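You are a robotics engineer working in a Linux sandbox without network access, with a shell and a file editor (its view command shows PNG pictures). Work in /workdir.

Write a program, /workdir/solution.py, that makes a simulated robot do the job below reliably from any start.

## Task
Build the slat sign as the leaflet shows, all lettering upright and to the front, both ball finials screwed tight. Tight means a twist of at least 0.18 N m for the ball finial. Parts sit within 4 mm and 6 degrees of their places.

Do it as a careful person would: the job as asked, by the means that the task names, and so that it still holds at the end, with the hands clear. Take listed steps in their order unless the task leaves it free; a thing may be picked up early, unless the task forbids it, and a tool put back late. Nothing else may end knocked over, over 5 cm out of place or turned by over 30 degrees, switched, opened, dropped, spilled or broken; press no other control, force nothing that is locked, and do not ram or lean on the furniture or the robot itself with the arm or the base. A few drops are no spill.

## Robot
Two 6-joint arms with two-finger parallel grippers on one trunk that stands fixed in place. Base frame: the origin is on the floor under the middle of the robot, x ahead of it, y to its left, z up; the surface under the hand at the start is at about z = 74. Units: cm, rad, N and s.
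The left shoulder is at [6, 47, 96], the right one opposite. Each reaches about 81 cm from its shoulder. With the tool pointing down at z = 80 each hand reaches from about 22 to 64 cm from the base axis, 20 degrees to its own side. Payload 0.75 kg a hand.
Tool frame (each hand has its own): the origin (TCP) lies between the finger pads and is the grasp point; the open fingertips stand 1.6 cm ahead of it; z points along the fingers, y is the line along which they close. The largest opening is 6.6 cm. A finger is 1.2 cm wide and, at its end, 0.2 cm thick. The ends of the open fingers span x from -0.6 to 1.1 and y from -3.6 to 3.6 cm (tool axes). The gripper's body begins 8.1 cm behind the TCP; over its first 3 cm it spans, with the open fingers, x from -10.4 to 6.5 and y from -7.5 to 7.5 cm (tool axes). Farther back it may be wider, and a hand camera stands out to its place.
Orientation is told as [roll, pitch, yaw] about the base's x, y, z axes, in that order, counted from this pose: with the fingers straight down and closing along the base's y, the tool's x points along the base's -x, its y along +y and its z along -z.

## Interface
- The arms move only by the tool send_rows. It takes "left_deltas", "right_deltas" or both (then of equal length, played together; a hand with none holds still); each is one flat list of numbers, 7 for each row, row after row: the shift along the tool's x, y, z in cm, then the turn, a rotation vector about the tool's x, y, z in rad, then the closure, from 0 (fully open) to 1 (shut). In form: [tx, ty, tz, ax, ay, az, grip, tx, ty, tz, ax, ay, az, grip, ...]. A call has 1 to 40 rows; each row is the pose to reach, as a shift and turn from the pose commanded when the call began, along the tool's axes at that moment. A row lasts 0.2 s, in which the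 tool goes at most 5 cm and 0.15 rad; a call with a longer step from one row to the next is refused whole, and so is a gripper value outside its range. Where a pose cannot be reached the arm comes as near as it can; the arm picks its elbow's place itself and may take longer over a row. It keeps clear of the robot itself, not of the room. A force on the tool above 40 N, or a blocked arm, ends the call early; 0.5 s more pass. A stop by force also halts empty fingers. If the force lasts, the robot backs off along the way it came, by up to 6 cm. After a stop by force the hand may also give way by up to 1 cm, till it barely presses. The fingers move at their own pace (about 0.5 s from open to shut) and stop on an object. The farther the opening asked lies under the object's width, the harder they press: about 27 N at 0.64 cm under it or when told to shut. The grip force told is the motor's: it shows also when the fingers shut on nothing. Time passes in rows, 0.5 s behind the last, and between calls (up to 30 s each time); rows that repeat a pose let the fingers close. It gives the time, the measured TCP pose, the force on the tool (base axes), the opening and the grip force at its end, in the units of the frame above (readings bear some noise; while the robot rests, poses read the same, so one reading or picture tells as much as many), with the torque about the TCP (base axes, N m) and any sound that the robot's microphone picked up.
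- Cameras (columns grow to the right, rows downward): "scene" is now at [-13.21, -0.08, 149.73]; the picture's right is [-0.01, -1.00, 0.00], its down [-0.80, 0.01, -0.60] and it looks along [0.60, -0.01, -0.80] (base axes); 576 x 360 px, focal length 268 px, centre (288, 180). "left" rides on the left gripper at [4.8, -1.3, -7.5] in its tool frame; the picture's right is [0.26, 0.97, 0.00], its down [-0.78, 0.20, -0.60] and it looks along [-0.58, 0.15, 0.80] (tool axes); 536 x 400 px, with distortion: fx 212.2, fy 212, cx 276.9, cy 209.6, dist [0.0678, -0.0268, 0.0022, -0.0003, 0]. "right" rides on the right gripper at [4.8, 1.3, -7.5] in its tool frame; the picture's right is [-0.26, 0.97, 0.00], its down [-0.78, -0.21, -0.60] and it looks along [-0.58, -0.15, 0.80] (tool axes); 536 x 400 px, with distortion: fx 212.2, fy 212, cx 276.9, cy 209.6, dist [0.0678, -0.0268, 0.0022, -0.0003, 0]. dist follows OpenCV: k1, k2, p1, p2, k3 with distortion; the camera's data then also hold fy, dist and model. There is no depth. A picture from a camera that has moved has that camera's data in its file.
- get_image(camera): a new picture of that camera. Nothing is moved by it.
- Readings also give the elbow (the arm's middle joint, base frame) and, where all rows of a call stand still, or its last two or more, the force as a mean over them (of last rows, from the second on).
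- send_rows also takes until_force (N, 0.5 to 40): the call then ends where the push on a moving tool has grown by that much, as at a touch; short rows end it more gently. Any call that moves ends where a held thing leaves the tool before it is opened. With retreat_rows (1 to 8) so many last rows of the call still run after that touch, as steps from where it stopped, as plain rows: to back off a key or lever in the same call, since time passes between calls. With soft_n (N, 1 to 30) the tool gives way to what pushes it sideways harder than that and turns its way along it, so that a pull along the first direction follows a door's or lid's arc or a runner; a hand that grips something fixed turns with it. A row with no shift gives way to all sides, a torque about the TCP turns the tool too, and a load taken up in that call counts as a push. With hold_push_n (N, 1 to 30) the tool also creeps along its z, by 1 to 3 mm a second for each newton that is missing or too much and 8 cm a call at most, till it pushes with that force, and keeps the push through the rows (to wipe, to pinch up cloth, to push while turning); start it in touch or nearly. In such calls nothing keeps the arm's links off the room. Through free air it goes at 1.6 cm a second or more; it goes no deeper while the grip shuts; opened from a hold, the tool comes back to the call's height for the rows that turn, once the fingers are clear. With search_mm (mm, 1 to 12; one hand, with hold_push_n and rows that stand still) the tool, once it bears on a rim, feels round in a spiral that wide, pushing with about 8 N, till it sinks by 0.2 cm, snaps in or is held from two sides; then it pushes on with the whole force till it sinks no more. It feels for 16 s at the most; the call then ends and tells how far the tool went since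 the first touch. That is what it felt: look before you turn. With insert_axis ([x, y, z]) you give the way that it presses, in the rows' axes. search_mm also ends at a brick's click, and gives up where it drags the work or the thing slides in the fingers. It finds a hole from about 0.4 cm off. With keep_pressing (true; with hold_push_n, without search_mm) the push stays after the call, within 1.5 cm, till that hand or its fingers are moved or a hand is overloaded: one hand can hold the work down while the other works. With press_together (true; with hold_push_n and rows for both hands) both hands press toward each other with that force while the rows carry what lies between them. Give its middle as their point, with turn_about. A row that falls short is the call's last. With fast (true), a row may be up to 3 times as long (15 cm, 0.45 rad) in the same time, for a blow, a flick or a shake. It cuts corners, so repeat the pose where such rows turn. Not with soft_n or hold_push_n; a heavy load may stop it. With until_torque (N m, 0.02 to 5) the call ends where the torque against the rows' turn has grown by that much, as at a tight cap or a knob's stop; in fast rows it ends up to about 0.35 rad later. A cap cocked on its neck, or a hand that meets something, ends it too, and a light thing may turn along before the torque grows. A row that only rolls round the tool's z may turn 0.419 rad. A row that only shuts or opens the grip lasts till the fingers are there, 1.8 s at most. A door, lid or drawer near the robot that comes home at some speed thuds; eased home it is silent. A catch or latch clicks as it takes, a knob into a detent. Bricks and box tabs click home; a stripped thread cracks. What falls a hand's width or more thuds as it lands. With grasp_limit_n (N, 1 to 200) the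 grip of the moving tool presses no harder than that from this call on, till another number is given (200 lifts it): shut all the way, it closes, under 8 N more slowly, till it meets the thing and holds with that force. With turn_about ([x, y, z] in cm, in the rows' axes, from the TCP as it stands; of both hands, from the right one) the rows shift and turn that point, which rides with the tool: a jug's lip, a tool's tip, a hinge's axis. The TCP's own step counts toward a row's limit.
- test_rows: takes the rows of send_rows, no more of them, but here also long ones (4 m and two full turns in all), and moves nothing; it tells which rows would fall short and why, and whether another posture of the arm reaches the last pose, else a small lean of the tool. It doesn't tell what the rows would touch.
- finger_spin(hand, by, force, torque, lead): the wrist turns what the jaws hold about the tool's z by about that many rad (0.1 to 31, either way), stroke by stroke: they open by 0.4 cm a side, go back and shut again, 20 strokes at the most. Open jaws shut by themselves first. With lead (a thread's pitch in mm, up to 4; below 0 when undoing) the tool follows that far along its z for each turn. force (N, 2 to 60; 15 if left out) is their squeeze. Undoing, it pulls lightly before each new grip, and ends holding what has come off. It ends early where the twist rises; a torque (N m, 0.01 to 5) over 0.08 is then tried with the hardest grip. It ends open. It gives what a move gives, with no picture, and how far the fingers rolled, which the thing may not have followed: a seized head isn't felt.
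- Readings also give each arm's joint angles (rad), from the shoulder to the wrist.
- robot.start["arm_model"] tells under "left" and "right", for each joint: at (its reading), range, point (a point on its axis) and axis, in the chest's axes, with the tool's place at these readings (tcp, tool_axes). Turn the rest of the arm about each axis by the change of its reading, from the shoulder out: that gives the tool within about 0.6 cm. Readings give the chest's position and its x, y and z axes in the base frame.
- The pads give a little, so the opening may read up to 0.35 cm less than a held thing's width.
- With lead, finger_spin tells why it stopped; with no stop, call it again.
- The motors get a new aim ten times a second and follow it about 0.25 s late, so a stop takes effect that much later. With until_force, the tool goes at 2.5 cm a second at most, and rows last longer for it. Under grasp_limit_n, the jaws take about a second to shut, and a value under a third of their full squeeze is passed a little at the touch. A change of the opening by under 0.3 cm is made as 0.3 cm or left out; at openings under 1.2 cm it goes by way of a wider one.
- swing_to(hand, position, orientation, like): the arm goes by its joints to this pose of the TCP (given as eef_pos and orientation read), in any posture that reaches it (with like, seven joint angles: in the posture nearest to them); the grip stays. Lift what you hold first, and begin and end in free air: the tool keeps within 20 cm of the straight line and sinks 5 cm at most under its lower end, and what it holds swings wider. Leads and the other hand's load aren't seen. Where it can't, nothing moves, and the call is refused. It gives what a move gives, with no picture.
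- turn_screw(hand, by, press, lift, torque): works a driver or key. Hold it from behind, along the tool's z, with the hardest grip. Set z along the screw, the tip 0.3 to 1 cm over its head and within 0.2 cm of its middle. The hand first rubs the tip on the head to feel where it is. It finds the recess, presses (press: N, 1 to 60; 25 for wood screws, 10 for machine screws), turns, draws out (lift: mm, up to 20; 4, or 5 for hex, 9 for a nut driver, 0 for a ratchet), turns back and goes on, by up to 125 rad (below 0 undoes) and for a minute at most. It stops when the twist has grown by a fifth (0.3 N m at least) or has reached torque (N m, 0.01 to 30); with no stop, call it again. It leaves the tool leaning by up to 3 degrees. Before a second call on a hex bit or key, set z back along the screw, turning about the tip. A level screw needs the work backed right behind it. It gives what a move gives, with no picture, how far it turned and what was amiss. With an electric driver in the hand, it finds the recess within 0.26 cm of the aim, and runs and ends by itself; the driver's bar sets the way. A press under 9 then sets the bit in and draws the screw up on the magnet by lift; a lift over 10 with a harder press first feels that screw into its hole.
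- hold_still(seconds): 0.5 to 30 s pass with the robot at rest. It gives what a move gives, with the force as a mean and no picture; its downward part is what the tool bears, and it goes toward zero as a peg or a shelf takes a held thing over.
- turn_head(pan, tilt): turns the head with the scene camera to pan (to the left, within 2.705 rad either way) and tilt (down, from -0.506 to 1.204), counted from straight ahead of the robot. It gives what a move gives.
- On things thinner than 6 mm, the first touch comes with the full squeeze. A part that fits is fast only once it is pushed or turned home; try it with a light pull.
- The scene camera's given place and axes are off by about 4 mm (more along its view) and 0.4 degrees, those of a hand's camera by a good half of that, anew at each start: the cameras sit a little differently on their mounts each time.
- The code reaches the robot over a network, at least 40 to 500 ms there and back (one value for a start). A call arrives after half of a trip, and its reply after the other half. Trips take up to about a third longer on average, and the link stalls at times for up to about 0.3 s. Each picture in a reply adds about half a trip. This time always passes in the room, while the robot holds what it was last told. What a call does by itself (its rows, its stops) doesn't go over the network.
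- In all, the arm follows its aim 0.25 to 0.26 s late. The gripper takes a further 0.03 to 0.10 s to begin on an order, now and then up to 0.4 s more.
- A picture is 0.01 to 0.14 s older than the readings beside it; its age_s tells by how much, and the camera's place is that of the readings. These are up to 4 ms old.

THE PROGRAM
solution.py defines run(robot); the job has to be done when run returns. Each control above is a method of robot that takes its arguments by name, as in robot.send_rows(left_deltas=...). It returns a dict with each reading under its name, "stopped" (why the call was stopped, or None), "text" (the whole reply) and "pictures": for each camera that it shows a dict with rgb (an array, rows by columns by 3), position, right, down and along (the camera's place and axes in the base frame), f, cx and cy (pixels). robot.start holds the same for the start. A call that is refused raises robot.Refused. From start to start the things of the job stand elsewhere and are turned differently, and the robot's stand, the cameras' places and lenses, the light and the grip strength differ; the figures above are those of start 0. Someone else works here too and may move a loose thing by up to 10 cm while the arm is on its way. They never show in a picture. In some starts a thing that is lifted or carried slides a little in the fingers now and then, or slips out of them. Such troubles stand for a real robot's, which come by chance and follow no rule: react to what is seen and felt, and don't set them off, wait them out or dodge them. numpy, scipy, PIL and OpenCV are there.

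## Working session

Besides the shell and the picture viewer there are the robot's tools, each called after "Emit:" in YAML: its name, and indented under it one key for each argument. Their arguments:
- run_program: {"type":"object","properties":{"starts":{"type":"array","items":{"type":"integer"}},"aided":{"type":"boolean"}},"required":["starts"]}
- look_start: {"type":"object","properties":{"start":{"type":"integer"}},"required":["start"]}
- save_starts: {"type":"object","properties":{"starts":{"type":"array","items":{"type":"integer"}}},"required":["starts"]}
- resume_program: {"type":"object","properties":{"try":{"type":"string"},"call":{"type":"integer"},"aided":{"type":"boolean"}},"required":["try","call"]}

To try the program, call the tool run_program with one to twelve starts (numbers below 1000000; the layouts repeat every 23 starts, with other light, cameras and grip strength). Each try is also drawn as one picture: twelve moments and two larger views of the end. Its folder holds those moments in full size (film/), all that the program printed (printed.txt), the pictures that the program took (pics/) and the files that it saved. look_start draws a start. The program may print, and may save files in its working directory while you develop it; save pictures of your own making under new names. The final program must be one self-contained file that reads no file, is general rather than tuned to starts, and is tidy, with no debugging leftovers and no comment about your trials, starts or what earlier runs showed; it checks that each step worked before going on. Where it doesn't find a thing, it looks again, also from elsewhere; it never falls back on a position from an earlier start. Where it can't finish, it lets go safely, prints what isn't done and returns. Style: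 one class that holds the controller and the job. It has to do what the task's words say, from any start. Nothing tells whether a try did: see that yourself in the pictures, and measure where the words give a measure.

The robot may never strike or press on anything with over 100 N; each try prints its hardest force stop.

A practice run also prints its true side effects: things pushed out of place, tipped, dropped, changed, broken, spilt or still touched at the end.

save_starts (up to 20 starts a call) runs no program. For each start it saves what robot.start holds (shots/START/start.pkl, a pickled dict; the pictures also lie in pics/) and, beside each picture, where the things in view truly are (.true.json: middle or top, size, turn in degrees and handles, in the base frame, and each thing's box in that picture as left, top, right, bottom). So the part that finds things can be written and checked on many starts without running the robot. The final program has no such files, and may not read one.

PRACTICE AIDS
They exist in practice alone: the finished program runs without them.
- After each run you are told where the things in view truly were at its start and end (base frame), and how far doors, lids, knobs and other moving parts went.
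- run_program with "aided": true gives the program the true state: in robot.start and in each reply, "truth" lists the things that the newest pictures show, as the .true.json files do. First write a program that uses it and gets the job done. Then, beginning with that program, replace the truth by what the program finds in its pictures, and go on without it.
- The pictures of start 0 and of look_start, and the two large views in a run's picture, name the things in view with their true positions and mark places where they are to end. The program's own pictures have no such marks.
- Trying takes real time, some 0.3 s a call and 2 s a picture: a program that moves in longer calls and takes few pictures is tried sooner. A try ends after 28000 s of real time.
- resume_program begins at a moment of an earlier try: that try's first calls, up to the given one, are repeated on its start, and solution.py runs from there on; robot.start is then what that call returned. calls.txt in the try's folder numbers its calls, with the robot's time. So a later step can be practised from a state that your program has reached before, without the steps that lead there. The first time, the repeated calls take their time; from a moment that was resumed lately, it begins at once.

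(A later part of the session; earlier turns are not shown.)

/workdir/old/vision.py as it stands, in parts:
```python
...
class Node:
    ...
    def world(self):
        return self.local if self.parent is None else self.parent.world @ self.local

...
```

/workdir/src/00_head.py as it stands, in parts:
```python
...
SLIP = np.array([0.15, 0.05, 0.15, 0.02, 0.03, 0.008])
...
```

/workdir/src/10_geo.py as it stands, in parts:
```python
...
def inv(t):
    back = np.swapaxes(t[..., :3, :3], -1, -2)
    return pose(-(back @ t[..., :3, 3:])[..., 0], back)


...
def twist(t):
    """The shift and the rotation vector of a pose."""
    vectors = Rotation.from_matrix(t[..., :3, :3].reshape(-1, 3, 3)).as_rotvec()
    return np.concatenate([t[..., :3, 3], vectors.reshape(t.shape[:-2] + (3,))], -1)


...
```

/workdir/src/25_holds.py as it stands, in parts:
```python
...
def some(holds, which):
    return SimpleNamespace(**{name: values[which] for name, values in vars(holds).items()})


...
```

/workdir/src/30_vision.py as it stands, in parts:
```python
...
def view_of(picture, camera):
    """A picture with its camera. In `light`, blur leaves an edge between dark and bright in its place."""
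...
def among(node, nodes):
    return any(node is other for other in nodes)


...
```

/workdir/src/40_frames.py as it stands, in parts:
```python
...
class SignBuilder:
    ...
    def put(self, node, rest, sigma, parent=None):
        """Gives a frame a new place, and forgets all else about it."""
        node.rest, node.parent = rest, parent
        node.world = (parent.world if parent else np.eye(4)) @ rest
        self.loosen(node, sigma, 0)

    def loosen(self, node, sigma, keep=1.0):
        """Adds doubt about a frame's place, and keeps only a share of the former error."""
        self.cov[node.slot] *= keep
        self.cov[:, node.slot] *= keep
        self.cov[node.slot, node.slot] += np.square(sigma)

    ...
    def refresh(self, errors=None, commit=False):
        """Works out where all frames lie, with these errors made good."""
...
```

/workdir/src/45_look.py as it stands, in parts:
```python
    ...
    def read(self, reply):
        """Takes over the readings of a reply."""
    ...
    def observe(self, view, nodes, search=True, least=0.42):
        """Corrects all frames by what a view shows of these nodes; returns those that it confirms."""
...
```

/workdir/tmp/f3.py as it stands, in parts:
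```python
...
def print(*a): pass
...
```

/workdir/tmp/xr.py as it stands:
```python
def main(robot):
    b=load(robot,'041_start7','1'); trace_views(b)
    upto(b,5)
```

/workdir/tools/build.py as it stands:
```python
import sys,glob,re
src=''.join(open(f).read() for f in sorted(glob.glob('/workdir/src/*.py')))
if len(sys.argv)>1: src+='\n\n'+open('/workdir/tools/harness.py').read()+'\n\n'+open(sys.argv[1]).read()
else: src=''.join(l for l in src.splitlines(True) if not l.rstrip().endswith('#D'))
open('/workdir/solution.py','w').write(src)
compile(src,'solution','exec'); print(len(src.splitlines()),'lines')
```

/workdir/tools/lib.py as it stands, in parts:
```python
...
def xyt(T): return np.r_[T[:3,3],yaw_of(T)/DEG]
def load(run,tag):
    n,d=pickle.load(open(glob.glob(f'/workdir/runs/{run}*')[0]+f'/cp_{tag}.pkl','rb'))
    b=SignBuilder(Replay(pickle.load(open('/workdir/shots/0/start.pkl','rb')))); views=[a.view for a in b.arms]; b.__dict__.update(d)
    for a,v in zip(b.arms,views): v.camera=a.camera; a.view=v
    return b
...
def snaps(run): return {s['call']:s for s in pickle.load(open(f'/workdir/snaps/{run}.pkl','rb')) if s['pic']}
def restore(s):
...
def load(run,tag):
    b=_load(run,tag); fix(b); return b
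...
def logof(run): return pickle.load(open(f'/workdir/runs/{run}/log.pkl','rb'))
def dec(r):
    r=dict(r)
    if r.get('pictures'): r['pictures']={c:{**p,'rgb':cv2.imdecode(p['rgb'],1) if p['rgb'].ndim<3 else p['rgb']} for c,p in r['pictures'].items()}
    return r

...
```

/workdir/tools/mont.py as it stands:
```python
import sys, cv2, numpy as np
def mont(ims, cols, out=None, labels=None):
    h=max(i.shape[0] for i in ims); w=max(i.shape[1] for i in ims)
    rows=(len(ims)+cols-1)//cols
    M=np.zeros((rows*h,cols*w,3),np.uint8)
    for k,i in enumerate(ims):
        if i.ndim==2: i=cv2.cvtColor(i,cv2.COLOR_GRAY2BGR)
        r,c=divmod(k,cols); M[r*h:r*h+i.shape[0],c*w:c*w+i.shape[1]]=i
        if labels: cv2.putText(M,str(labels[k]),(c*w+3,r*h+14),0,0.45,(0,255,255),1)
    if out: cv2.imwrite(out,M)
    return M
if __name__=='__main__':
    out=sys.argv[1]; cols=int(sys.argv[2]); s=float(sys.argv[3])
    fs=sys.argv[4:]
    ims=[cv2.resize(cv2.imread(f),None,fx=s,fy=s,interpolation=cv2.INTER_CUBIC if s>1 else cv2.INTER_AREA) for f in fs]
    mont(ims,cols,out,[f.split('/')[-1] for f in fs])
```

```bash
cd /workdir; cat tools/calls.py | head -30; python tools/calls.py 046_start79 150 166 | cut -c1-220; ls runs/046_start79/v01[4-6]*; for r in runs/04[56]_*; do echo $r $(grep "^haul" $r/dbg.txt | sed 's/.*\] \([0-9.]*\) \[.*/\1/' | awk '{printf "%.0f ",$1}'); done
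```

```text
import pickle,numpy as np,sys,glob
np.set_printoptions(precision=3,suppress=True,linewidth=200)
d=glob.glob(f'/workdir/runs/{sys.argv[1]}*')[0]; L=pickle.load(open(d+'/log.pkl','rb')); a,b=map(int,sys.argv[2:4])
last=int(open(d+'/dbg.txt').read().split('calls ')[-1].split()[0]); base=last-len(L)+1
for i,(n,kw,r) in enumerate(L,base):
    if a<=i<=b:
        if n=='send_rows' and isinstance(r,dict):
            s='left' if 'left_deltas' in kw else 'right'; D=np.reshape(kw[s+'_deltas'],(-1,7))
            print(i,s[0],len(D),D[-1].round(2),r['clock'],np.array(r[s+'_joint angles'])[[0,1,3,4,5,6]],r[s+'_eef_pos'],r[s+'_ft_force'],r[s+'_grip_width'],r['stopped'] or '')
        else: print(i,n,kw if n!='send_rows' else r)
150 hold_still {'seconds': 0.5}
151 get_image {'camera': 'right'}
152 r 11 [ 3.44  4.16  0.51 -0.    0.   -0.24  1.  ] 337.4 [0.979 0.878 1.087 0.099 1.197 0.407] [34.68, -1.02, 79.11] [11.3, 0.4, 5.7] 0.0 
153 hold_still {'seconds': 0.5}
154 get_image {'camera': 'right'}
155 r 17 [ 0.71  4.8   0.97 -0.   -0.01 -0.19  1.  ] 343.1 [1.051 0.935 0.976 0.094 1.25  0.307] [32.08, 2.16, 79.12] [2.8, -15.8, 9.2] 0.0 
156 hold_still {'seconds': 0.5}
157 get_image {'camera': 'right'}
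158 r 11 [-3.98  2.66 -0.45 -0.06 -0.22 -0.02  1.  ] 347.1 [1.08  0.949 0.962 0.082 1.107 0.309] [32.28, 5.43, 78.82] [2.1, 3.4, -0.1] 0.0 stopped in row 9 (right hand): the force on the tool passed its limit at 40 N (th
159 hold_still {'seconds': 0.5}
160 get_image {'camera': 'right'}
161 r 6 [-1.7   4.86 -0.47 -0.08 -0.14 -0.03  1.  ] 350.6 [1.14  0.944 0.963 0.103 0.965 0.321] [30.11, 9.53, 79.67] [-0.9, -3.8, -0.1] 0.0 
162 hold_still {'seconds': 0.5}
163 get_image {'camera': 'right'}
164 r 5 [-0.57  0.17 -1.31 -0.01 -0.02 -0.01  1.  ] 354.1 [1.14  0.941 0.956 0.11  0.976 0.316] [30.07, 9.61, 80.04] [0.0, 1.3, -2.5] 0.0 
165 r 8 [-1.07  0.96 -3.78  0.    0.    0.    1.  ] 356.4 [1.14  0.895 0.902 0.101 1.072 0.326] [30.22, 9.81, 84.17] [2.2, 4.9, -2.8] 0.0 
166 r 11 [ 4.39 -9.93 -9.5   0.06  0.52  0.82  1.  ] 359.3 [0.885 0.852 0.806 0.358 1.714 0.885] [33.55, -2.41, 90.49] [3.1, 3.2, -1.1] 0.0 
runs/046_start79/v0145.jpg
runs/046_start79/v0148.jpg
runs/046_start79/v0151.jpg
runs/046_start79/v0154.jpg
runs/046_start79/v0157.jpg
runs/046_start79/v0160.jpg
runs/046_start79/v0163.jpg
runs/046_start79/v0169.jpg
runs/045_start1 10 15 19 20 20 20 20 20 20 16 13 14 15 17 18 20 20 20
runs/045_start10 11 14 16 18 18 18 20 20 20 20 20
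runs/045_start12 13 17 18 19 17 17 20 20 20 20 20 20
runs/045_start16 10 12 14 16 17 12 15 20 20 20 20
runs/045_start17 11 12 13 14 15 15 19 20 20 20 20 20 20
runs/045_start18 11 15 20 20 20 20 20 17 15 16 15 17 19 20 20 20 20 20
runs/045_start19 13 17 17 17 18 15 17 15 17 20 20 20 20 17 18 17 15 13
runs/045_start20 13 16 20 20 20 20 20 20 17 20 20 20 15 17
runs/045_start21 10 12 18 20 20 20 20 20 20 18 17 17 19
runs/045_start22 11 13 12 11 11 10 10 9
runs/045_start7 9 13 17 20 20 20 15 9 8 10 14 17 20 20 20 20
runs/045_start9 10 13 16 17 17 18 20 20 20 20 20
runs/046_start16 10 11 12 13 13 14 10 15 20 20 20 20 20 20
runs/046_start17 12 12 14 15 16 16 20 20 20 20 18
runs/046_start22 10 12 11 11 11 11 10 9 9
runs/046_start7 9 12 17 20 20 19 16 15 18 20 20 20 20
runs/046_start72 11 16 17 19 19 16 16 17
runs/046_start73 13 18 20 20 20 20 17 14 14 17 20 20
runs/046_start74 17 18 17 15 14 15 18 18
runs/046_start79 10 11 13 15 16 18 20 20 20 20 14
runs/046_start81 12 16 17 18 17 14 15 19 20 20 20 20
runs/046_start87 11 16 20 20 20 20 20 17 15 14 14 18 20 20 20 20 20 20 20 20 20
```

```bash
cd /workdir; R=runs/046_start79; python tools/mont.py tmp/m.png 3 0.55 $R/v0154.jpg $R/v0157.jpg $R/v0160.jpg; python - <<'EOF'
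exec(open('/workdir/tools/lib.py').read())
L=logof('046_start79')
for i in (152,155,158,161):
    n,kw,r=L[i]; print(i,r['text'][-700:] if i==158 else '', r['right_torque'], r['right_elbow'], r['left_eef_pos'])
b=load('046_start79','haul')
print([ (n.name,xyt(n.world).round(1).tolist()) for n in b.racks+b.finials+[b.rail]])
D=np.reshape(L[158][1]['right_deltas'],(-1,7)); print(D)
EOF
```

```text
152  [-0.14, 0.09, -0.01] [21.0, -24.7, 110.61] [22.98, 53.29, 107.32]
155  [-0.19, -0.04, 0.0] [19.68, -23.01, 109.01] [22.98, 53.29, 107.32]
158 , 124.49]
right_eef_pos: [32.28, 5.43, 78.82]
right_orientation: [0.112, -0.095, 0.733]
right_ft_force: [2.1, 3.4, -0.1]
right_torque: [-0.01, -0.03, -0.06]
right_grip_width: 0.0
right_grasp_force: 26.1
right_joint angles: [1.08, 0.949, 0.0, 0.962, 0.082, 1.107, 0.309]
right_elbow: [19.1, -22.39, 108.59]
right joints allow a turn about the tool's z of: [2.618, -3.316]
chest position: [0.01, 0.01, 95.99]
chest axes: [[1.0, 0.0, 0.0], [0.0, 1.0, 0.0], [0.0, 0.0, 1.0]]
head pan, tilt: [-0.002, 0.852]
stops so far: 1, the hardest at 40 N
stopped in row 9 (right hand): the force on the tool passed its limit at 40 N (the readings are from after the stop); the commanded pose is now the measured one [-0.01, -0.03, -0.06] [19.1, -22.39, 108.59] [22.97, 53.3, 107.32]
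161  [-0.1, -0.02, 0.06] [17.59, -21.71, 108.8] [22.97, 53.3, 107.32]
[('post rack', [69.6, 18.0, 74.0, -77.6]), ('slat rack', [48.2, 16.4, 74.0, -84.8]), ('spacer rack', [51.0, -34.3, 74.0, -70.8]), ('star rack', [65.2, -31.5, 74.0, -89.1]), ('finial', [27.6, 22.3, 74.0, 31.1]), ('finial', [35.8, -39.9, 74.0, -120.4]), ('cross rail', [27.8, -39.9, 74.0, 90.2])]
[[-1.92 -1.43 -0.91 -0.02 -0.06  0.03  1.  ]
 [-2.   -0.88 -0.83 -0.02 -0.07  0.02  1.  ]
 [-2.08 -0.24 -0.74 -0.02 -0.08 -0.    1.  ]
 [-2.16  0.4  -0.66 -0.02 -0.1  -0.02  1.  ]
 [-2.39  0.94 -0.59 -0.02 -0.12 -0.03  1.  ]
 [-2.8   1.39 -0.55 -0.03 -0.14 -0.02  1.  ]
 [-3.22  1.82 -0.53 -0.04 -0.17 -0.02  1.  ]
 [-3.63  2.26 -0.52 -0.05 -0.19 -0.02  1.  ]
 [-3.9   2.55 -0.52 -0.05 -0.21 -0.02  1.  ]
 [-3.98  2.66 -0.45 -0.06 -0.22 -0.02  1.  ]
 [-3.98  2.66 -0.45 -0.06 -0.22 -0.02  1.  ]]
```

View /workdir/tmp/m.png

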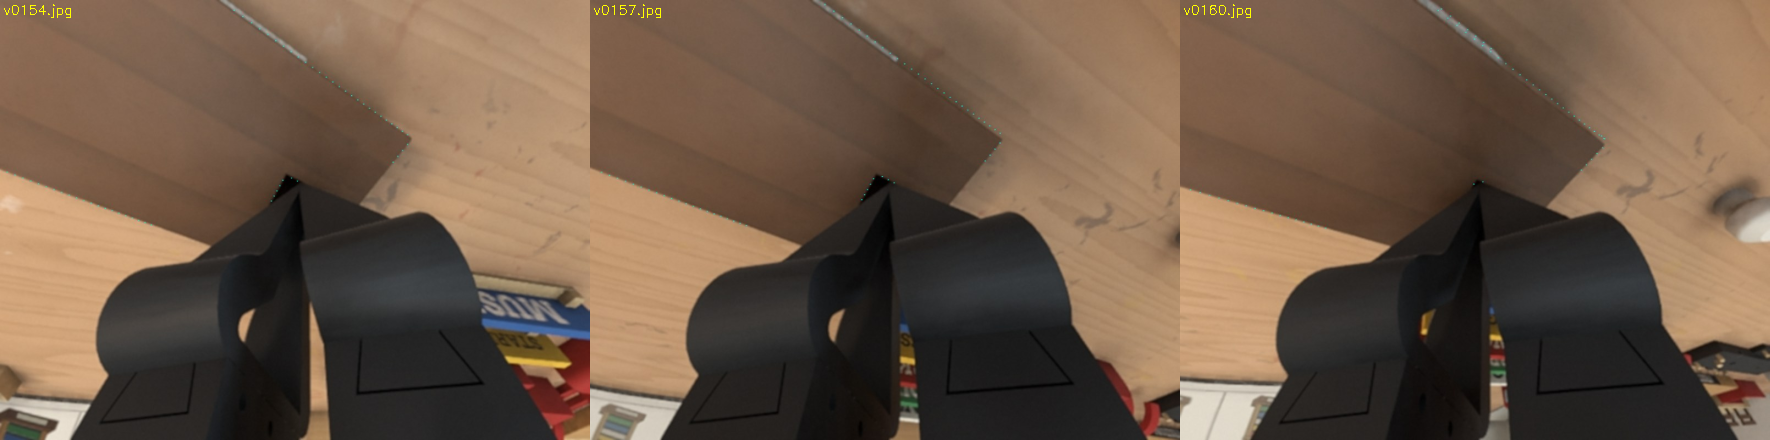

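```bash
cd /workdir; cat tools/res.sh; tools/res.sh 046_start73 14 "upto(b,15)"
```

```text
#!/bin/bash
# res.sh RUN TAG "python statements"  -> builds solution.py that resumes from that checkpoint
cd /workdir; d=$(basename $(ls -d runs/$1* | head -1))
printf "def main(robot):\n    b=load(robot,'$d','$2'); trace_views(b)\n    $3\n" > tmp/xr.py
python tools/build.py tmp/xr.py >/dev/null; echo $d $(grep "checkpoint $2 " runs/$d/dbg.txt runs/$d/printed.txt -h)
046_start73 == checkpoint 14 call 1195 cpu 169
```

Emit:
resume_program:
  try: "046_start73"
  call: 1195

```text
start 73: the program ran to its end; ended at 2966 s after 271 calls; force stops 0; side effects: none; picture: runs/047_start73/film.png
truly, at the start (base frame, cm): sign foot middle [57.6, -9.2, 75.8], turned 1.0 degrees; grooved post middle [65.1, 12.8, 86.5], turned -90.0 degrees; grooved post middle [65.1, 4.8, 86.5], turned 90.0 degrees; spacer strip middle [34.7, -23.5, 75.6], turned -106.0 degrees; green slat middle [52.6, 12.9, 75.9], turned -97.0 degrees; spacer strip middle [38.4, -24.6, 75.6], turned -106.0 degrees; blue slat middle [40.7, 14.3, 75.9], turned -97.0 degrees; spacer strip middle [42.1, -25.7, 75.6], turned -106.0 degrees; white slat middle [56.6, 12.4, 75.9], turned -97.0 degrees; spacer strip middle [45.9, -26.8, 75.6], turned -106.0 degrees; yellow slat middle [44.7, 13.8, 75.9], turned -97.0 degrees; spacer strip middle [49.6, -27.9, 75.6], turned -106.0 degrees; red slat middle [48.6, 13.3, 75.9], turned -97.0 degrees; cross rail middle [32.0, 18.5, 74.7], turned -77.0 degrees; red star middle [58.3, -25.4, 77.3], turned -106.0 degrees; white star middle [56.4, -32.1, 77.3], turned -106.0 degrees
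truly, at the end (base frame, cm): sign foot middle [27.8, 0.4, 75.8], turned -87.0 degrees; grooved post middle [27.5, 9.3, 86.9], turned -88.0 degrees; grooved post middle [28.3, -8.5, 86.9], turned 92.0 degrees; spacer strip middle [27.9, 0.4, 89.0], turned -88.0 degrees; green slat middle [27.9, 0.5, 79.8], turned -87.0 degrees; spacer strip middle [27.9, 0.5, 85.3], turned -87.0 degrees; blue slat middle [27.9, 0.4, 83.5], turned -87.0 degrees; spacer strip middle [27.9, 0.5, 92.7], turned -88.0 degrees; white slat middle [27.9, 0.5, 87.2], turned -87.0 degrees; spacer strip middle [27.8, 0.5, 78.0], turned -87.0 degrees; yellow slat middle [27.9, 0.5, 90.9], turned -88.0 degrees; spacer strip middle [27.8, 0.4, 81.7], turned -87.0 degrees; red slat middle [27.9, 0.4, 94.6], turned -88.0 degrees; cross rail middle [28.0, 0.3, 97.1], turned -87.0 degrees; red star middle [58.3, -25.4, 77.3], turned -106.0 degrees; white star middle [56.4, -32.1, 77.3], turned -106.0 degrees
```

```bash
cd /workdir; sed 's/  */ /g; s/array//g; s/\[ /[/g; s/ \]/]/g; s/, / /g; s/[()]//g' runs/047_start73/dbg.txt | grep -v "path\|vantage" | cut -c1-170 | head -70
```

```text
plan finial right [0.06 -0.14 0.75 2.61 -1.75 0.] 0.0
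# 1200 near finial 11 0 [0.68] [26]
# 1203 near finial 4.5 0 [0.84] [28]
take finial right short [-0.12 0.07 0.01] width 2.52 33.5
# 1213 held 2.52 [0.07 -0.01 0.03 0. 0.02 0.] 2 [0.75] [36]
# 1217 seen 3 [[0.09 -0.09 4.28]] [0.61 0.62 0.68] 1 [0.71 0.58 0.78] [38 17 257]
 suspect ['grasp'] [38 50 150] [0.61 0.73 0.77] [0.75 0.72 0.77] [[-0.04 -0.  0.  0.03 -0.07 0.]]
# 1222 seen 3 [[0.26 0.05 4.34]] [0.37 0.98 0.32] 1 [0.72 0.72 0.77] [37 50 146]
# 1228 seen 3 [[0.07 0.01 0.64]] [0.48 0.73 0.51] 1 [0.61 0.78 0.69] [35 12 190]
# 1230 seen 3 [[0.08 -0.02 0.7]] [0.28 0.61 0.26] 1 [0.85 0.81 0.7] [50 47 141]
# 1237 seen 3 [[0.03 0.01 0.63]] [0.41 0.62 0.31] 1 [0.67 0.74 0.68] [35 11 188]
# 1239 seen 3 [[0.03 -0.0 0.64]] [0.28 0.56 0.24] 1 [0.85 0.75 0.68] [50 47 152]
# 1242 seen 3 [[0.05 0.0 0.69]] [0.26 0.57 0.23] 1 [0.85 0.74 0.76] [49 51 183]
 suspect ['grasp'] [35 12 186] [0.65 0.71 0.68] [0.77 0.71 0.68] [[-0.01 -0.  -0.03 -0.02 0.06 0.]]
# 1251 seen 3 [[0.0 -0.12 0.59]] [0.55 0.56 0.46] 1 [0.73 0.7  0.68] [38 11 184]
# 1253 seen 3 [[-0.02 -0.1 0.59]] [0.29 0.52 0.24] 1 [0.77 0.76 0.74] [50 51 189]
# 1256 seen 3 [[0.02 -0.01 0.7]] [0.42 0.53 0.39] 0 [0.75 0.75 0.82] [38 14 195]
# 1258 seen 3 [[0.04 -0.02 0.71]] [0.27 0.5 0.21] 1 [0.75 0.77 0.76] [50 54 187]
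 suspect ['hand' 'hand' 'foot'] [50 46 183] [0.8 0.74 0.67] [0.81 0.78 0.77] [[-0.01 -0.01 0.  -0.  0.01 -0.] [-0.07 -0.03 -0.01 -0.  -0.  -0.] [0.01 0.08 -0.  -0.  0.  0
# 1261 seen 3 [[-0.04 0.11 -0.08]] [0.32 1.1 0.33] 2 [0.82 0.78 0.76] [49 48 184]
in 1 [0.38]
down [-4.1 -5.8 -1.8] [[0.03 0.06 -0.07]]
# 1264 seen 3 [[0.02 -0.08 -0.05]] [0.48 0.55 0.54] 3 [0.77 0.75 0.84] [38 15 178]
home [[0.03 -0.05 -0.05]]
after [-0.01 0.01 -0.04 -0.11 0.09 0.]
== checkpoint on14 call 1270 cpu 11
take post left short [0.01 0.01 -0.05] width 2.35 33.3
# 1292 regrip [-0.06 0.08 -0.] 2.57 0.643 2 [0.89 0.76 0.75] [28 13 175]
 stroke 0.022 0.092 2.875 [-0.03 0. -0.]
# 1316 regrip [-0.06 0.03 0.12] 2.52 0.582 1 [0.68 0.77 0.8] [39 24 180]
 stroke 0.011 0.091 2.897 [-0.02 -0.01 -0.01]
# 1341 regrip [0.08 -0.06 0.06] 2.57 0.516 1 [0.72 0.77 0.81] [39 24 175]
 stroke 0.026 0.092 2.9 [-0.04 0.01 -0.]
# 1365 regrip [0.09 -0.03 0.03] 2.57 0.41 2 [0.7  0.79 0.8] [39 24 175]
 stroke 0.033 0.089 2.885 [-0.03 0.01 -0.]
# 1389 regrip [0.07 -0.07 -0.] 2.54 0.323 1 [0.7  0.81 0.81] [39 26 175]
 stroke 0.024 0.088 2.891 [-0.02 -0. -0.]
# 1414 regrip [0.1 -0.1 0.03] 2.59 0.228 1 [0.74 0.84 0.79] [38 26 172]
 stroke 0.022 0.088 2.883 [-0.03 -0. -0.]
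# 1438 regrip [-0.02 0.03 -0.05] 2.62 0.142 1 [0.72 0.8  0.81] [40 27 173]
 stroke 0.269 0.088 1.17 [0.01 0.01 -0. -0.01 -0.03 -0.03 0.02 -0.01 0.03 0.07 0.11 0.09 0.11 0.12 0.12 0.11 0.14 0.1 0.13 0.09 0.14 0.19 0.23 0.3] [0.12 -0.04 -0.01]
== checkpoint 15 call 1466 cpu 15
calls 1466 cpu 13
```

```bash
cd /workdir; cat > tmp/f5.py <<'EOF'
exec(open('/workdir/tools/lib.py').read())
import builtins
SUS=[]
def print(*a): SUS.append(str(a[1])+str(a[-1][0].round(2)) if a[0].strip()=='suspect' else '')
run,c0,c1=sys.argv[1],int(sys.argv[2]),int(sys.argv[3]); S=snaps(run); L=logof(run)
b,v,nodes=restore(S[c0]); arm,=[a for a in b.arms if a.held]; f=arm.held; b.read(L[c0-1][2])
hs=f.holds[0]; arm.hold=some(hs,0); w=f.world.copy()
b.put(arm.grasp,arm.hold.pads,SLIP+arm.hold.roll,arm.hand); b.put(f,inv(arm.grasp.world)@w,0,arm.grasp); b.refresh()
for c in range(c0,c1):
    n,kw,r=L[c]
    if n!='get_image': b.read(r); continue
    if c not in S: continue
    a=getattr(b,kw['camera'],None); p=dec(r)['pictures'][kw['camera']]
    if kw['camera']=='scene': continue
    b.put(a.camera,np.eye(4),[.01]*3+[.0006]*3,a.mount); b.refresh(); nodes=[b.nodes[i] for i in S[c]['nodes']]
    if not among(f,nodes): continue
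    for post in b.posts: b.loosen(post,[0,0,0,.002,.002,0])
    if c%5==0: b.loosen(arm.grasp,SLIP)
    SUS.clear(); seen=b.observe(view_of(p,a.camera),nodes)
    builtins.print(c,'own' if a is arm else '   ',len(seen),b.shares[1],twist(arm.grasp.rest)[:5],*SUS)
EOF
python tmp/f5.py 046_start73 1217 1418 > tmp/o0.txt & python tmp/f5.py 046_start16 $(grep -A3 "take finial left" runs/046_start16/dbg.txt | grep -m1 held | awk '{print $2}') 1130 > tmp/o1.txt; wait; cut -c1-150 tmp/o0.txt | head -42; echo; cut -c1-150 tmp/o1.txt | head -24
```

```text
1217 own 1 [0.66] [ 0.06 -0.02 -0.02 -0.16  0.01]
1220 own 3 [0.67 0.64 0.69] [ 0.04 -0.03 -0.01 -0.19  0.02]
1225     3 [0.66 0.72 0.79] [ 0.09 -0.02  0.   -0.18 -0.  ]
1234 own 3 [0.7  0.79 0.67] [ 0.05 -0.05 -0.04 -0.21  0.02] ['grasp'][-0.02 -0.01 -0.03 -0.03  0.02  0.  ]
1236     3 [0.62 0.77 0.77] [ 0.04 -0.05 -0.02 -0.21  0.02]
1239     3 [0.68 0.85 0.64] [ 0.05 -0.05 -0.03 -0.21  0.01]
1248 own 3 [0.65 0.83 0.58] [ 0.04 -0.05 -0.03 -0.21  0.02]
1250     3 [0.69 0.82 0.76] [ 0.04 -0.04 -0.03 -0.21  0.  ]
1253     3 [0.7  0.8  0.71] [ 0.03 -0.03 -0.03 -0.21 -0.  ]
1259     3 [0.78 0.77 0.72] [ 0.04 -0.05 -0.03 -0.21 -0.01]
1263 own 3 [0.69 0.82 0.55] [ 0.04 -0.06 -0.05 -0.22  0.03] ['grasp'][-0.   -0.   -0.03 -0.02  0.03 -0.  ]
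1265     3 [0.79 0.75 0.71] [ 0.03 -0.07 -0.05 -0.22  0.01]
1268     3 [0.79 0.76 0.71] [ 0.02 -0.06 -0.06 -0.22  0.01]
1272     3 [0.78 0.78 0.85] [ 0.01 -0.06 -0.08 -0.22 -0.  ]
1282 own 3 [0.72 0.78 0.59] [ 0.04 -0.06 -0.07 -0.22  0.03] ['grasp'][-0.    0.   -0.02 -0.    0.03 -0.  ]
1284     3 [0.74 0.83 0.85] [ 0.01 -0.07 -0.12 -0.22 -0.02] ['grasp'][-0.06 -0.   -0.07  0.01 -0.05  0.  ]
1294 own 3 [0.64 0.74 0.6 ] [ 0.05 -0.05 -0.07 -0.23 -0.  ]
1296     3 [0.76 0.86 0.84] [ 0.05 -0.05 -0.07 -0.22 -0.01]
1299     3 [0.71 0.84 0.81] [ 0.05 -0.05 -0.07 -0.22 -0.01]
1304     3 [0.53 0.69 0.79] [ 0.05 -0.05 -0.08 -0.22 -0.01]
1309 own 3 [0.66 0.74 0.66] [ 0.05 -0.05 -0.08 -0.23  0.03] ['grasp'][-0.01 -0.    0.   -0.01  0.04  0.  ]
1311     3 [0.57 0.72 0.79] [ 0.05 -0.04 -0.03 -0.23 -0.06] ['grasp'][ 0.02 -0.    0.07  0.01 -0.11  0.  ]
1314 own 3 [0.67 0.79 0.59] [ 0.04 -0.05 -0.07 -0.23  0.03] ['grasp'][-0.01  0.   -0.03  0.01  0.09  0.  ]
1316     3 [0.65 0.77 0.79] [ 0.03 -0.05 -0.05 -0.23  0.02]
1319     3 [0.66 0.75 0.79] [ 0.03 -0.05 -0.04 -0.23  0.02]
1324     3 [0.73 0.77 0.72] [ 0.04 -0.05 -0.04 -0.23  0.02]
1328 own 2 [0.73 0.08 0.79] [ 0.03 -0.05 -0.05 -0.24  0.02]
1330     3 [0.77 0.82 0.73] [ 0.08 -0.07 -0.09 -0.23  0.  ]
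1336 own 2 [0.68 0.08 0.76] [ 0.05 -0.05 -0.1  -0.24  0.02]
1338     3 [0.73 0.84 0.71] [ 0.06 -0.05 -0.1  -0.24  0.02]
1342 own 3 [0.72 0.8  0.6 ] [ 0.06 -0.05 -0.11 -0.24  0.02]
1344     3 [0.76 0.84 0.72] [ 0.05 -0.05 -0.1  -0.23  0.02]
1354 own 3 [0.69 0.59 0.63] [ 0.05 -0.05 -0.1  -0.23  0.02]
1356     3 [0.76 0.83 0.73] [ 0.05 -0.05 -0.1  -0.23  0.02]
1361     3 [0.69 0.79 0.77] [ 0.05 -0.05 -0.1  -0.23  0.02]
1366 own 3 [0.68 0.75 0.6 ] [ 0.05 -0.05 -0.1  -0.23  0.02]
1368     3 [0.61 0.79 0.79] [ 0.05 -0.05 -0.09 -0.23  0.02]
1371     3 [0.64 0.79 0.76] [ 0.05 -0.05 -0.09 -0.23  0.02]
1376     3 [0.69 0.6  0.78] [ 0.05 -0.05 -0.09 -0.23  0.02]
1385 own 3 [0.63 0.74 0.73] [ 0.04 -0.05 -0.1  -0.24  0.03]
1387     3 [0.69 0.61 0.77] [ 0.04 -0.05 -0.09 -0.23  0.03]
1393 own 3 [0.63 0.72 0.71] [ 0.04 -0.05 -0.09 -0.23  0.03]
Traceback (most recent call last):
  File "/workdir/tmp/f5.py", line 6, in <module>
    b,v,nodes=restore(S[c0]); arm,=[a for a in b.arms if a.held]; f=arm.held; b.read(L[c0-1][2])
                      ~^^^^
KeyError: 92
```

```bash
cd /workdir; python tools/build.py; python -m pyflakes solution.py 2>&1 | head; awk 'length>100{print FILENAME": "FNR": "length}' solution.py | wc -l; python - <<'EOF'
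import ast,re,collections
s=open('/workdir/solution.py').read(); t=ast.parse(s)
names=collections.Counter(re.findall(r'\b\w+\b',s))
for n in ast.walk(t):
    if isinstance(n,ast.FunctionDef):
        if names[n.name]<2: print('unused fn',n.name)
        loads={m.id for m in ast.walk(n) if isinstance(m,ast.Name) and isinstance(m.ctx,ast.Load)}
        for m in ast.walk(n):
            if isinstance(m,ast.Name) and isinstance(m.ctx,ast.Store) and m.id not in loads and m.id!='_': print('unused var',n.name,m.id)
        for a in n.args.args:
            if a.arg not in loads: print('unused arg',n.name,a.arg)
for n in t.body:
    if isinstance(n,ast.Assign):
        for m in ast.walk(n.targets[0]):
            if isinstance(m,ast.Name) and names[m.id]<2: print('unused const',m.id)
for i,l in enumerate(s.split('\n'),1):
    if len(l)>100: print(i,len(l),l.strip()[:150])
EOF
```

```text
2153 lines
python3.13: No module named pyflakes
71
unused fn run
unused fn __init__
unused arg in_hand self
unused arg posture self
unused arg aims self
unused arg eased self
unused arg learn_drag self
unused arg flaws self
unused arg pin self
unused arg misses self
unused arg entry self
unused arg lies_well self
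unused var assemble k
unused const JOINTS
252 101 out += [edge(levels[end][i], levels[end][i] + sides[i], normal, end * along) for end in ends]
285 101 out.append(edge(point, point + sideways[k, i], faces[k][i], above[i], smooth=True, margin=0))
339 105 return shape([slab(8.4, 0.4, 0, height)], edges + 2 * [e for e in edges if len(e) < 20], bevel=bevel)
381 103 box((20, -120, 70), (100, -57, 81)), box((55, -120, 70), (100, -62, 106))], balls=[])
480 106 """A picture with its camera. In `light`, blur leaves an edge between dark and bright in its place."""
553 107 variances = (0.6 ** 2 + (0.025 * view.focal[0] / length(points - eye)) ** 2) * (1 + totals / 60)[owner]
554 102 local = edges[:, 0] - edges[:, 5, 2:] * edges[np.arange(len(edges)), 2 + np.abs(facing).argmax(1)]
645 103 """The coloured spots by which a part shows in a stance; for a fallen one they follow its shape."""
674 102 maps = {z: np.float32(likeness(levels[z], colour)) for z in {point[2] for point, _, _ in own}}
769 102 self.table = self.add("table", form=shape([box((10, -150, 60), (150, 150, TABLE))], balls=[]))
830 102 """Gives each part the ways in which it can rest and be taken, also when it lies on a face."""
844 107 finial = [holds_of(2.8, 4.8, 4, 0, 2.15, 16, range(0, 61, 10), pads=(0.1, 0, 0.2), lengthwise=True,
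853 102 (self.posts, turn(Y, np.pi / 2) @ turn(Z, np.arange(4) * np.pi / 2), [post_holds()])):
960 101 view.tints = np.float32(logs @ np.array([[1 / 3, 1, 0], [1 / 3, -1, -1], [1 / 3, 0, 1]]))
1030 106 """Tries whether these (frame, sigma) are far off. If that fits clearly better, they are loosened.
1059 104 """The best fit, also if a part has slid in a hand, a thing was nudged or an arm has strayed."""
1072 102 """Corrects all frames by what a view shows of these nodes; returns those that it confirms."""
1076 102 fit = self.wary_fit(view, nodes) if search else self.fit(view, nodes, np.zeros(len(self.cov)))
1092 104 """Yields (match, pose, whether it lies on something) where a thing's colours show in a view."""
1097 110 others = self.things(but=[self.table, self.surroundings, *members, *self.left.body, *self.right.body])
1102 111 for point, colour, weight in probes_of(member, stance if member is thing else np.eye(4))]
1166 101 tints = [self.tints_at(view, part, [point for point, _, weight in part.probes if weight > 0])
1170 101 matches = np.array([[likeness(tint, colour).mean() for tint in tints] for colour in colours])
1199 101 balls.append(np.c_[apply(inv(arm.hand.world) @ arm.held.world, load[:, :3]), load[:, 3]])
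1203 101 room = np.minimum(gaps(points, self.things([*arm.body, *arm.other.body, arm.held, *ignore])),
1267 105 self.read(self.robot.send_rows(**{arm.name + "_deltas": deltas.ravel().tolist()}, **options))
1276 102 """Breaks off when a part has slipped out. Near its former place, it may have dropped back."""
1289 101 The joints are to move with this heading, and a point in the tool's frame is to bear a force.
1338 104 """Shifts an aim so that joints at these angles lie deep in their bands, and do not creep on."""
1341 104 return pose(0.1 * np.linalg.lstsq(((now - shifted) * weights).T, lags * weights, None)[0]) @ aim
1344 101 """Updates each joint's steady lag and its band of friction after a move through free air."""
1371 102 """Brings the hand, or the part in it, to a pose in free air; mostly these points of it count.
1450 105 require(len(self.slats[0].colour) == len(self.stars[0].colour) == 1, "the colours are not clear")
1528 103 """The cheapest of these seats and ways of holding at which a hand can lower a part and let go.
1541 103 """The best (arm, part, hold) to take one of these parts and lower it to one of these seats."""
1547 101 takes = self.choose(arm, self.posture(arm, tools), holds.cost, enough=0.3, count=200,
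1550 103 holds, totals = some(holds, list(takes)), np.add.outer(costs, list(takes.values()))
1602 105 """Raises a held part till it is clear; short of reach, it tilts it. If it cannot, it lets go."""
1647 101 """Stands a part on the table out of the foot's way, where one of these arms reaches it well.
1682 104 """Works out what it costs to haul the foot to a good site, from each place and by each hole."""
1692 102 room = map_coordinates(free, (2 * apply(frames, rim) + 90 * Y).T[:2], order=1, mode="nearest")
1695 107 spans = np.min([length((holes - arm.base.world[:3, 3])[..., :2]).T for arm in self.free_arms()], 0)
1725 101 """The tool's poses with its shut fingertips in a hole of the foot, from corner to corner."""
1772 108 if hole != pinned or not self.choose(arm, path[None], 0, -0.3, stretch=0.03, ignore=[foot]):
1795 101 """The variance that a picture from an arm would leave in how a part lies to its supports."""
1811 108 """Postures for an arm, sorted by how well they show a part; a held one also when it has entered."""
1820 109 eyes = pose(np.r_[places, [places.mean(0)]][aim]) @ leaning(heading, lean, spin) @ shift(z=-distance)
1822 109 costs = (0.1 * distance + 0.5 * np.abs(postures[:, [3, 5]]).sum(1) + 3 * self.random.random(len(aim))
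1824 107 postures = postures[list(self.choose(arm, postures[:, None], costs, need=1.2, enough=2, count=30))]
1830 104 doubts[k] += self.doubt_after_look(arm, part, joint) + (self.clearance(arm, arm.q)[0] < 0.5)
1849 108 return itertools.islice((q for q in self.vantages(arm, part, joint)[:12] if self.travel(arm, q)), 4)
1878 107 require(any(self.travel(arm, goal) for goal in goals), f"there is no way to place the {part.name}")
1884 103 """Brings a part over its entry while the other hand watches; returns its miss, if it shows."""
1902 101 """Moves a part along the path that leads into its place; returns how much too high it stays.
1908 106 start, axes = apply(self.entry(joint, True), joint.points).mean(0), self.entry(joint) @ joint.flip
1926 101 joint.dither = np.clip(0.05 * (joint.tries - 1), 0, 0.15) * rot(2.4 * joint.tries * Z)[0]
1959 101 self.put(part, inv(joint.parent.world) @ joint.seat() @ joint.way, joint.sigma, joint.parent)
1965 104 """Sets one of these parts in its place, and returns it. It takes up where a mishap left off."""
1972 104 arm, part, hold = self.plan(parts, joint.seat() @ joint.ways, 3 * drops, joint.rise - drops)
2014 101 It returns the greatest twist, over the idle torques: those read while the finial ran freely.
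2033 108 """Turns a finial tight stroke by stroke, while the other hand keeps the sign from turning along."""
2038 114 require(self.travel(arm, np.r_[goal[:5], arm.side * STROKE / 2]), "no hand reaches the finial from above")
2055 103 """The leaflet's steps, each as the parts that will do and the joint that takes one of them."""
2059 103 "play": play, "sigma": sigma, "supports": [parent], "ways": np.eye(4)[None], "push": 0,
2066 102 foot, lambda: foot.world @ upright(x, 0, FOOT_HEIGHT, yaw), TENON, [-TENON * Z], 0.06,
2070 110 for parts, height, ways in ((self.spacers, SPACER_HEIGHT, np.concatenate(drops[:, None] @ flips)),
2073 109 foot, lambda: self.gate(POST_HEIGHT) @ shift(z=level - POST_HEIGHT), POST_HEIGHT - level,
2074 105 [-8.4 * X, 8.4 * X], 0.12, [0.1, 0.1, 0.2, 0.015, 0.015, 0.004], supports=self.posts,
2078 104 yield [rail], joint(foot, lambda: self.gate(POST_HEIGHT), STUD, [-POST_X * X, POST_X * X], 0.08,
2079 105 [0.1, 0.1, 0.1, 0.01, 0.005, 0.008], supports=self.posts, ways=flips, push=8)
2114 102 """Draws the hands back after a mishap, and makes sure of the foot and of the part in work."""
```

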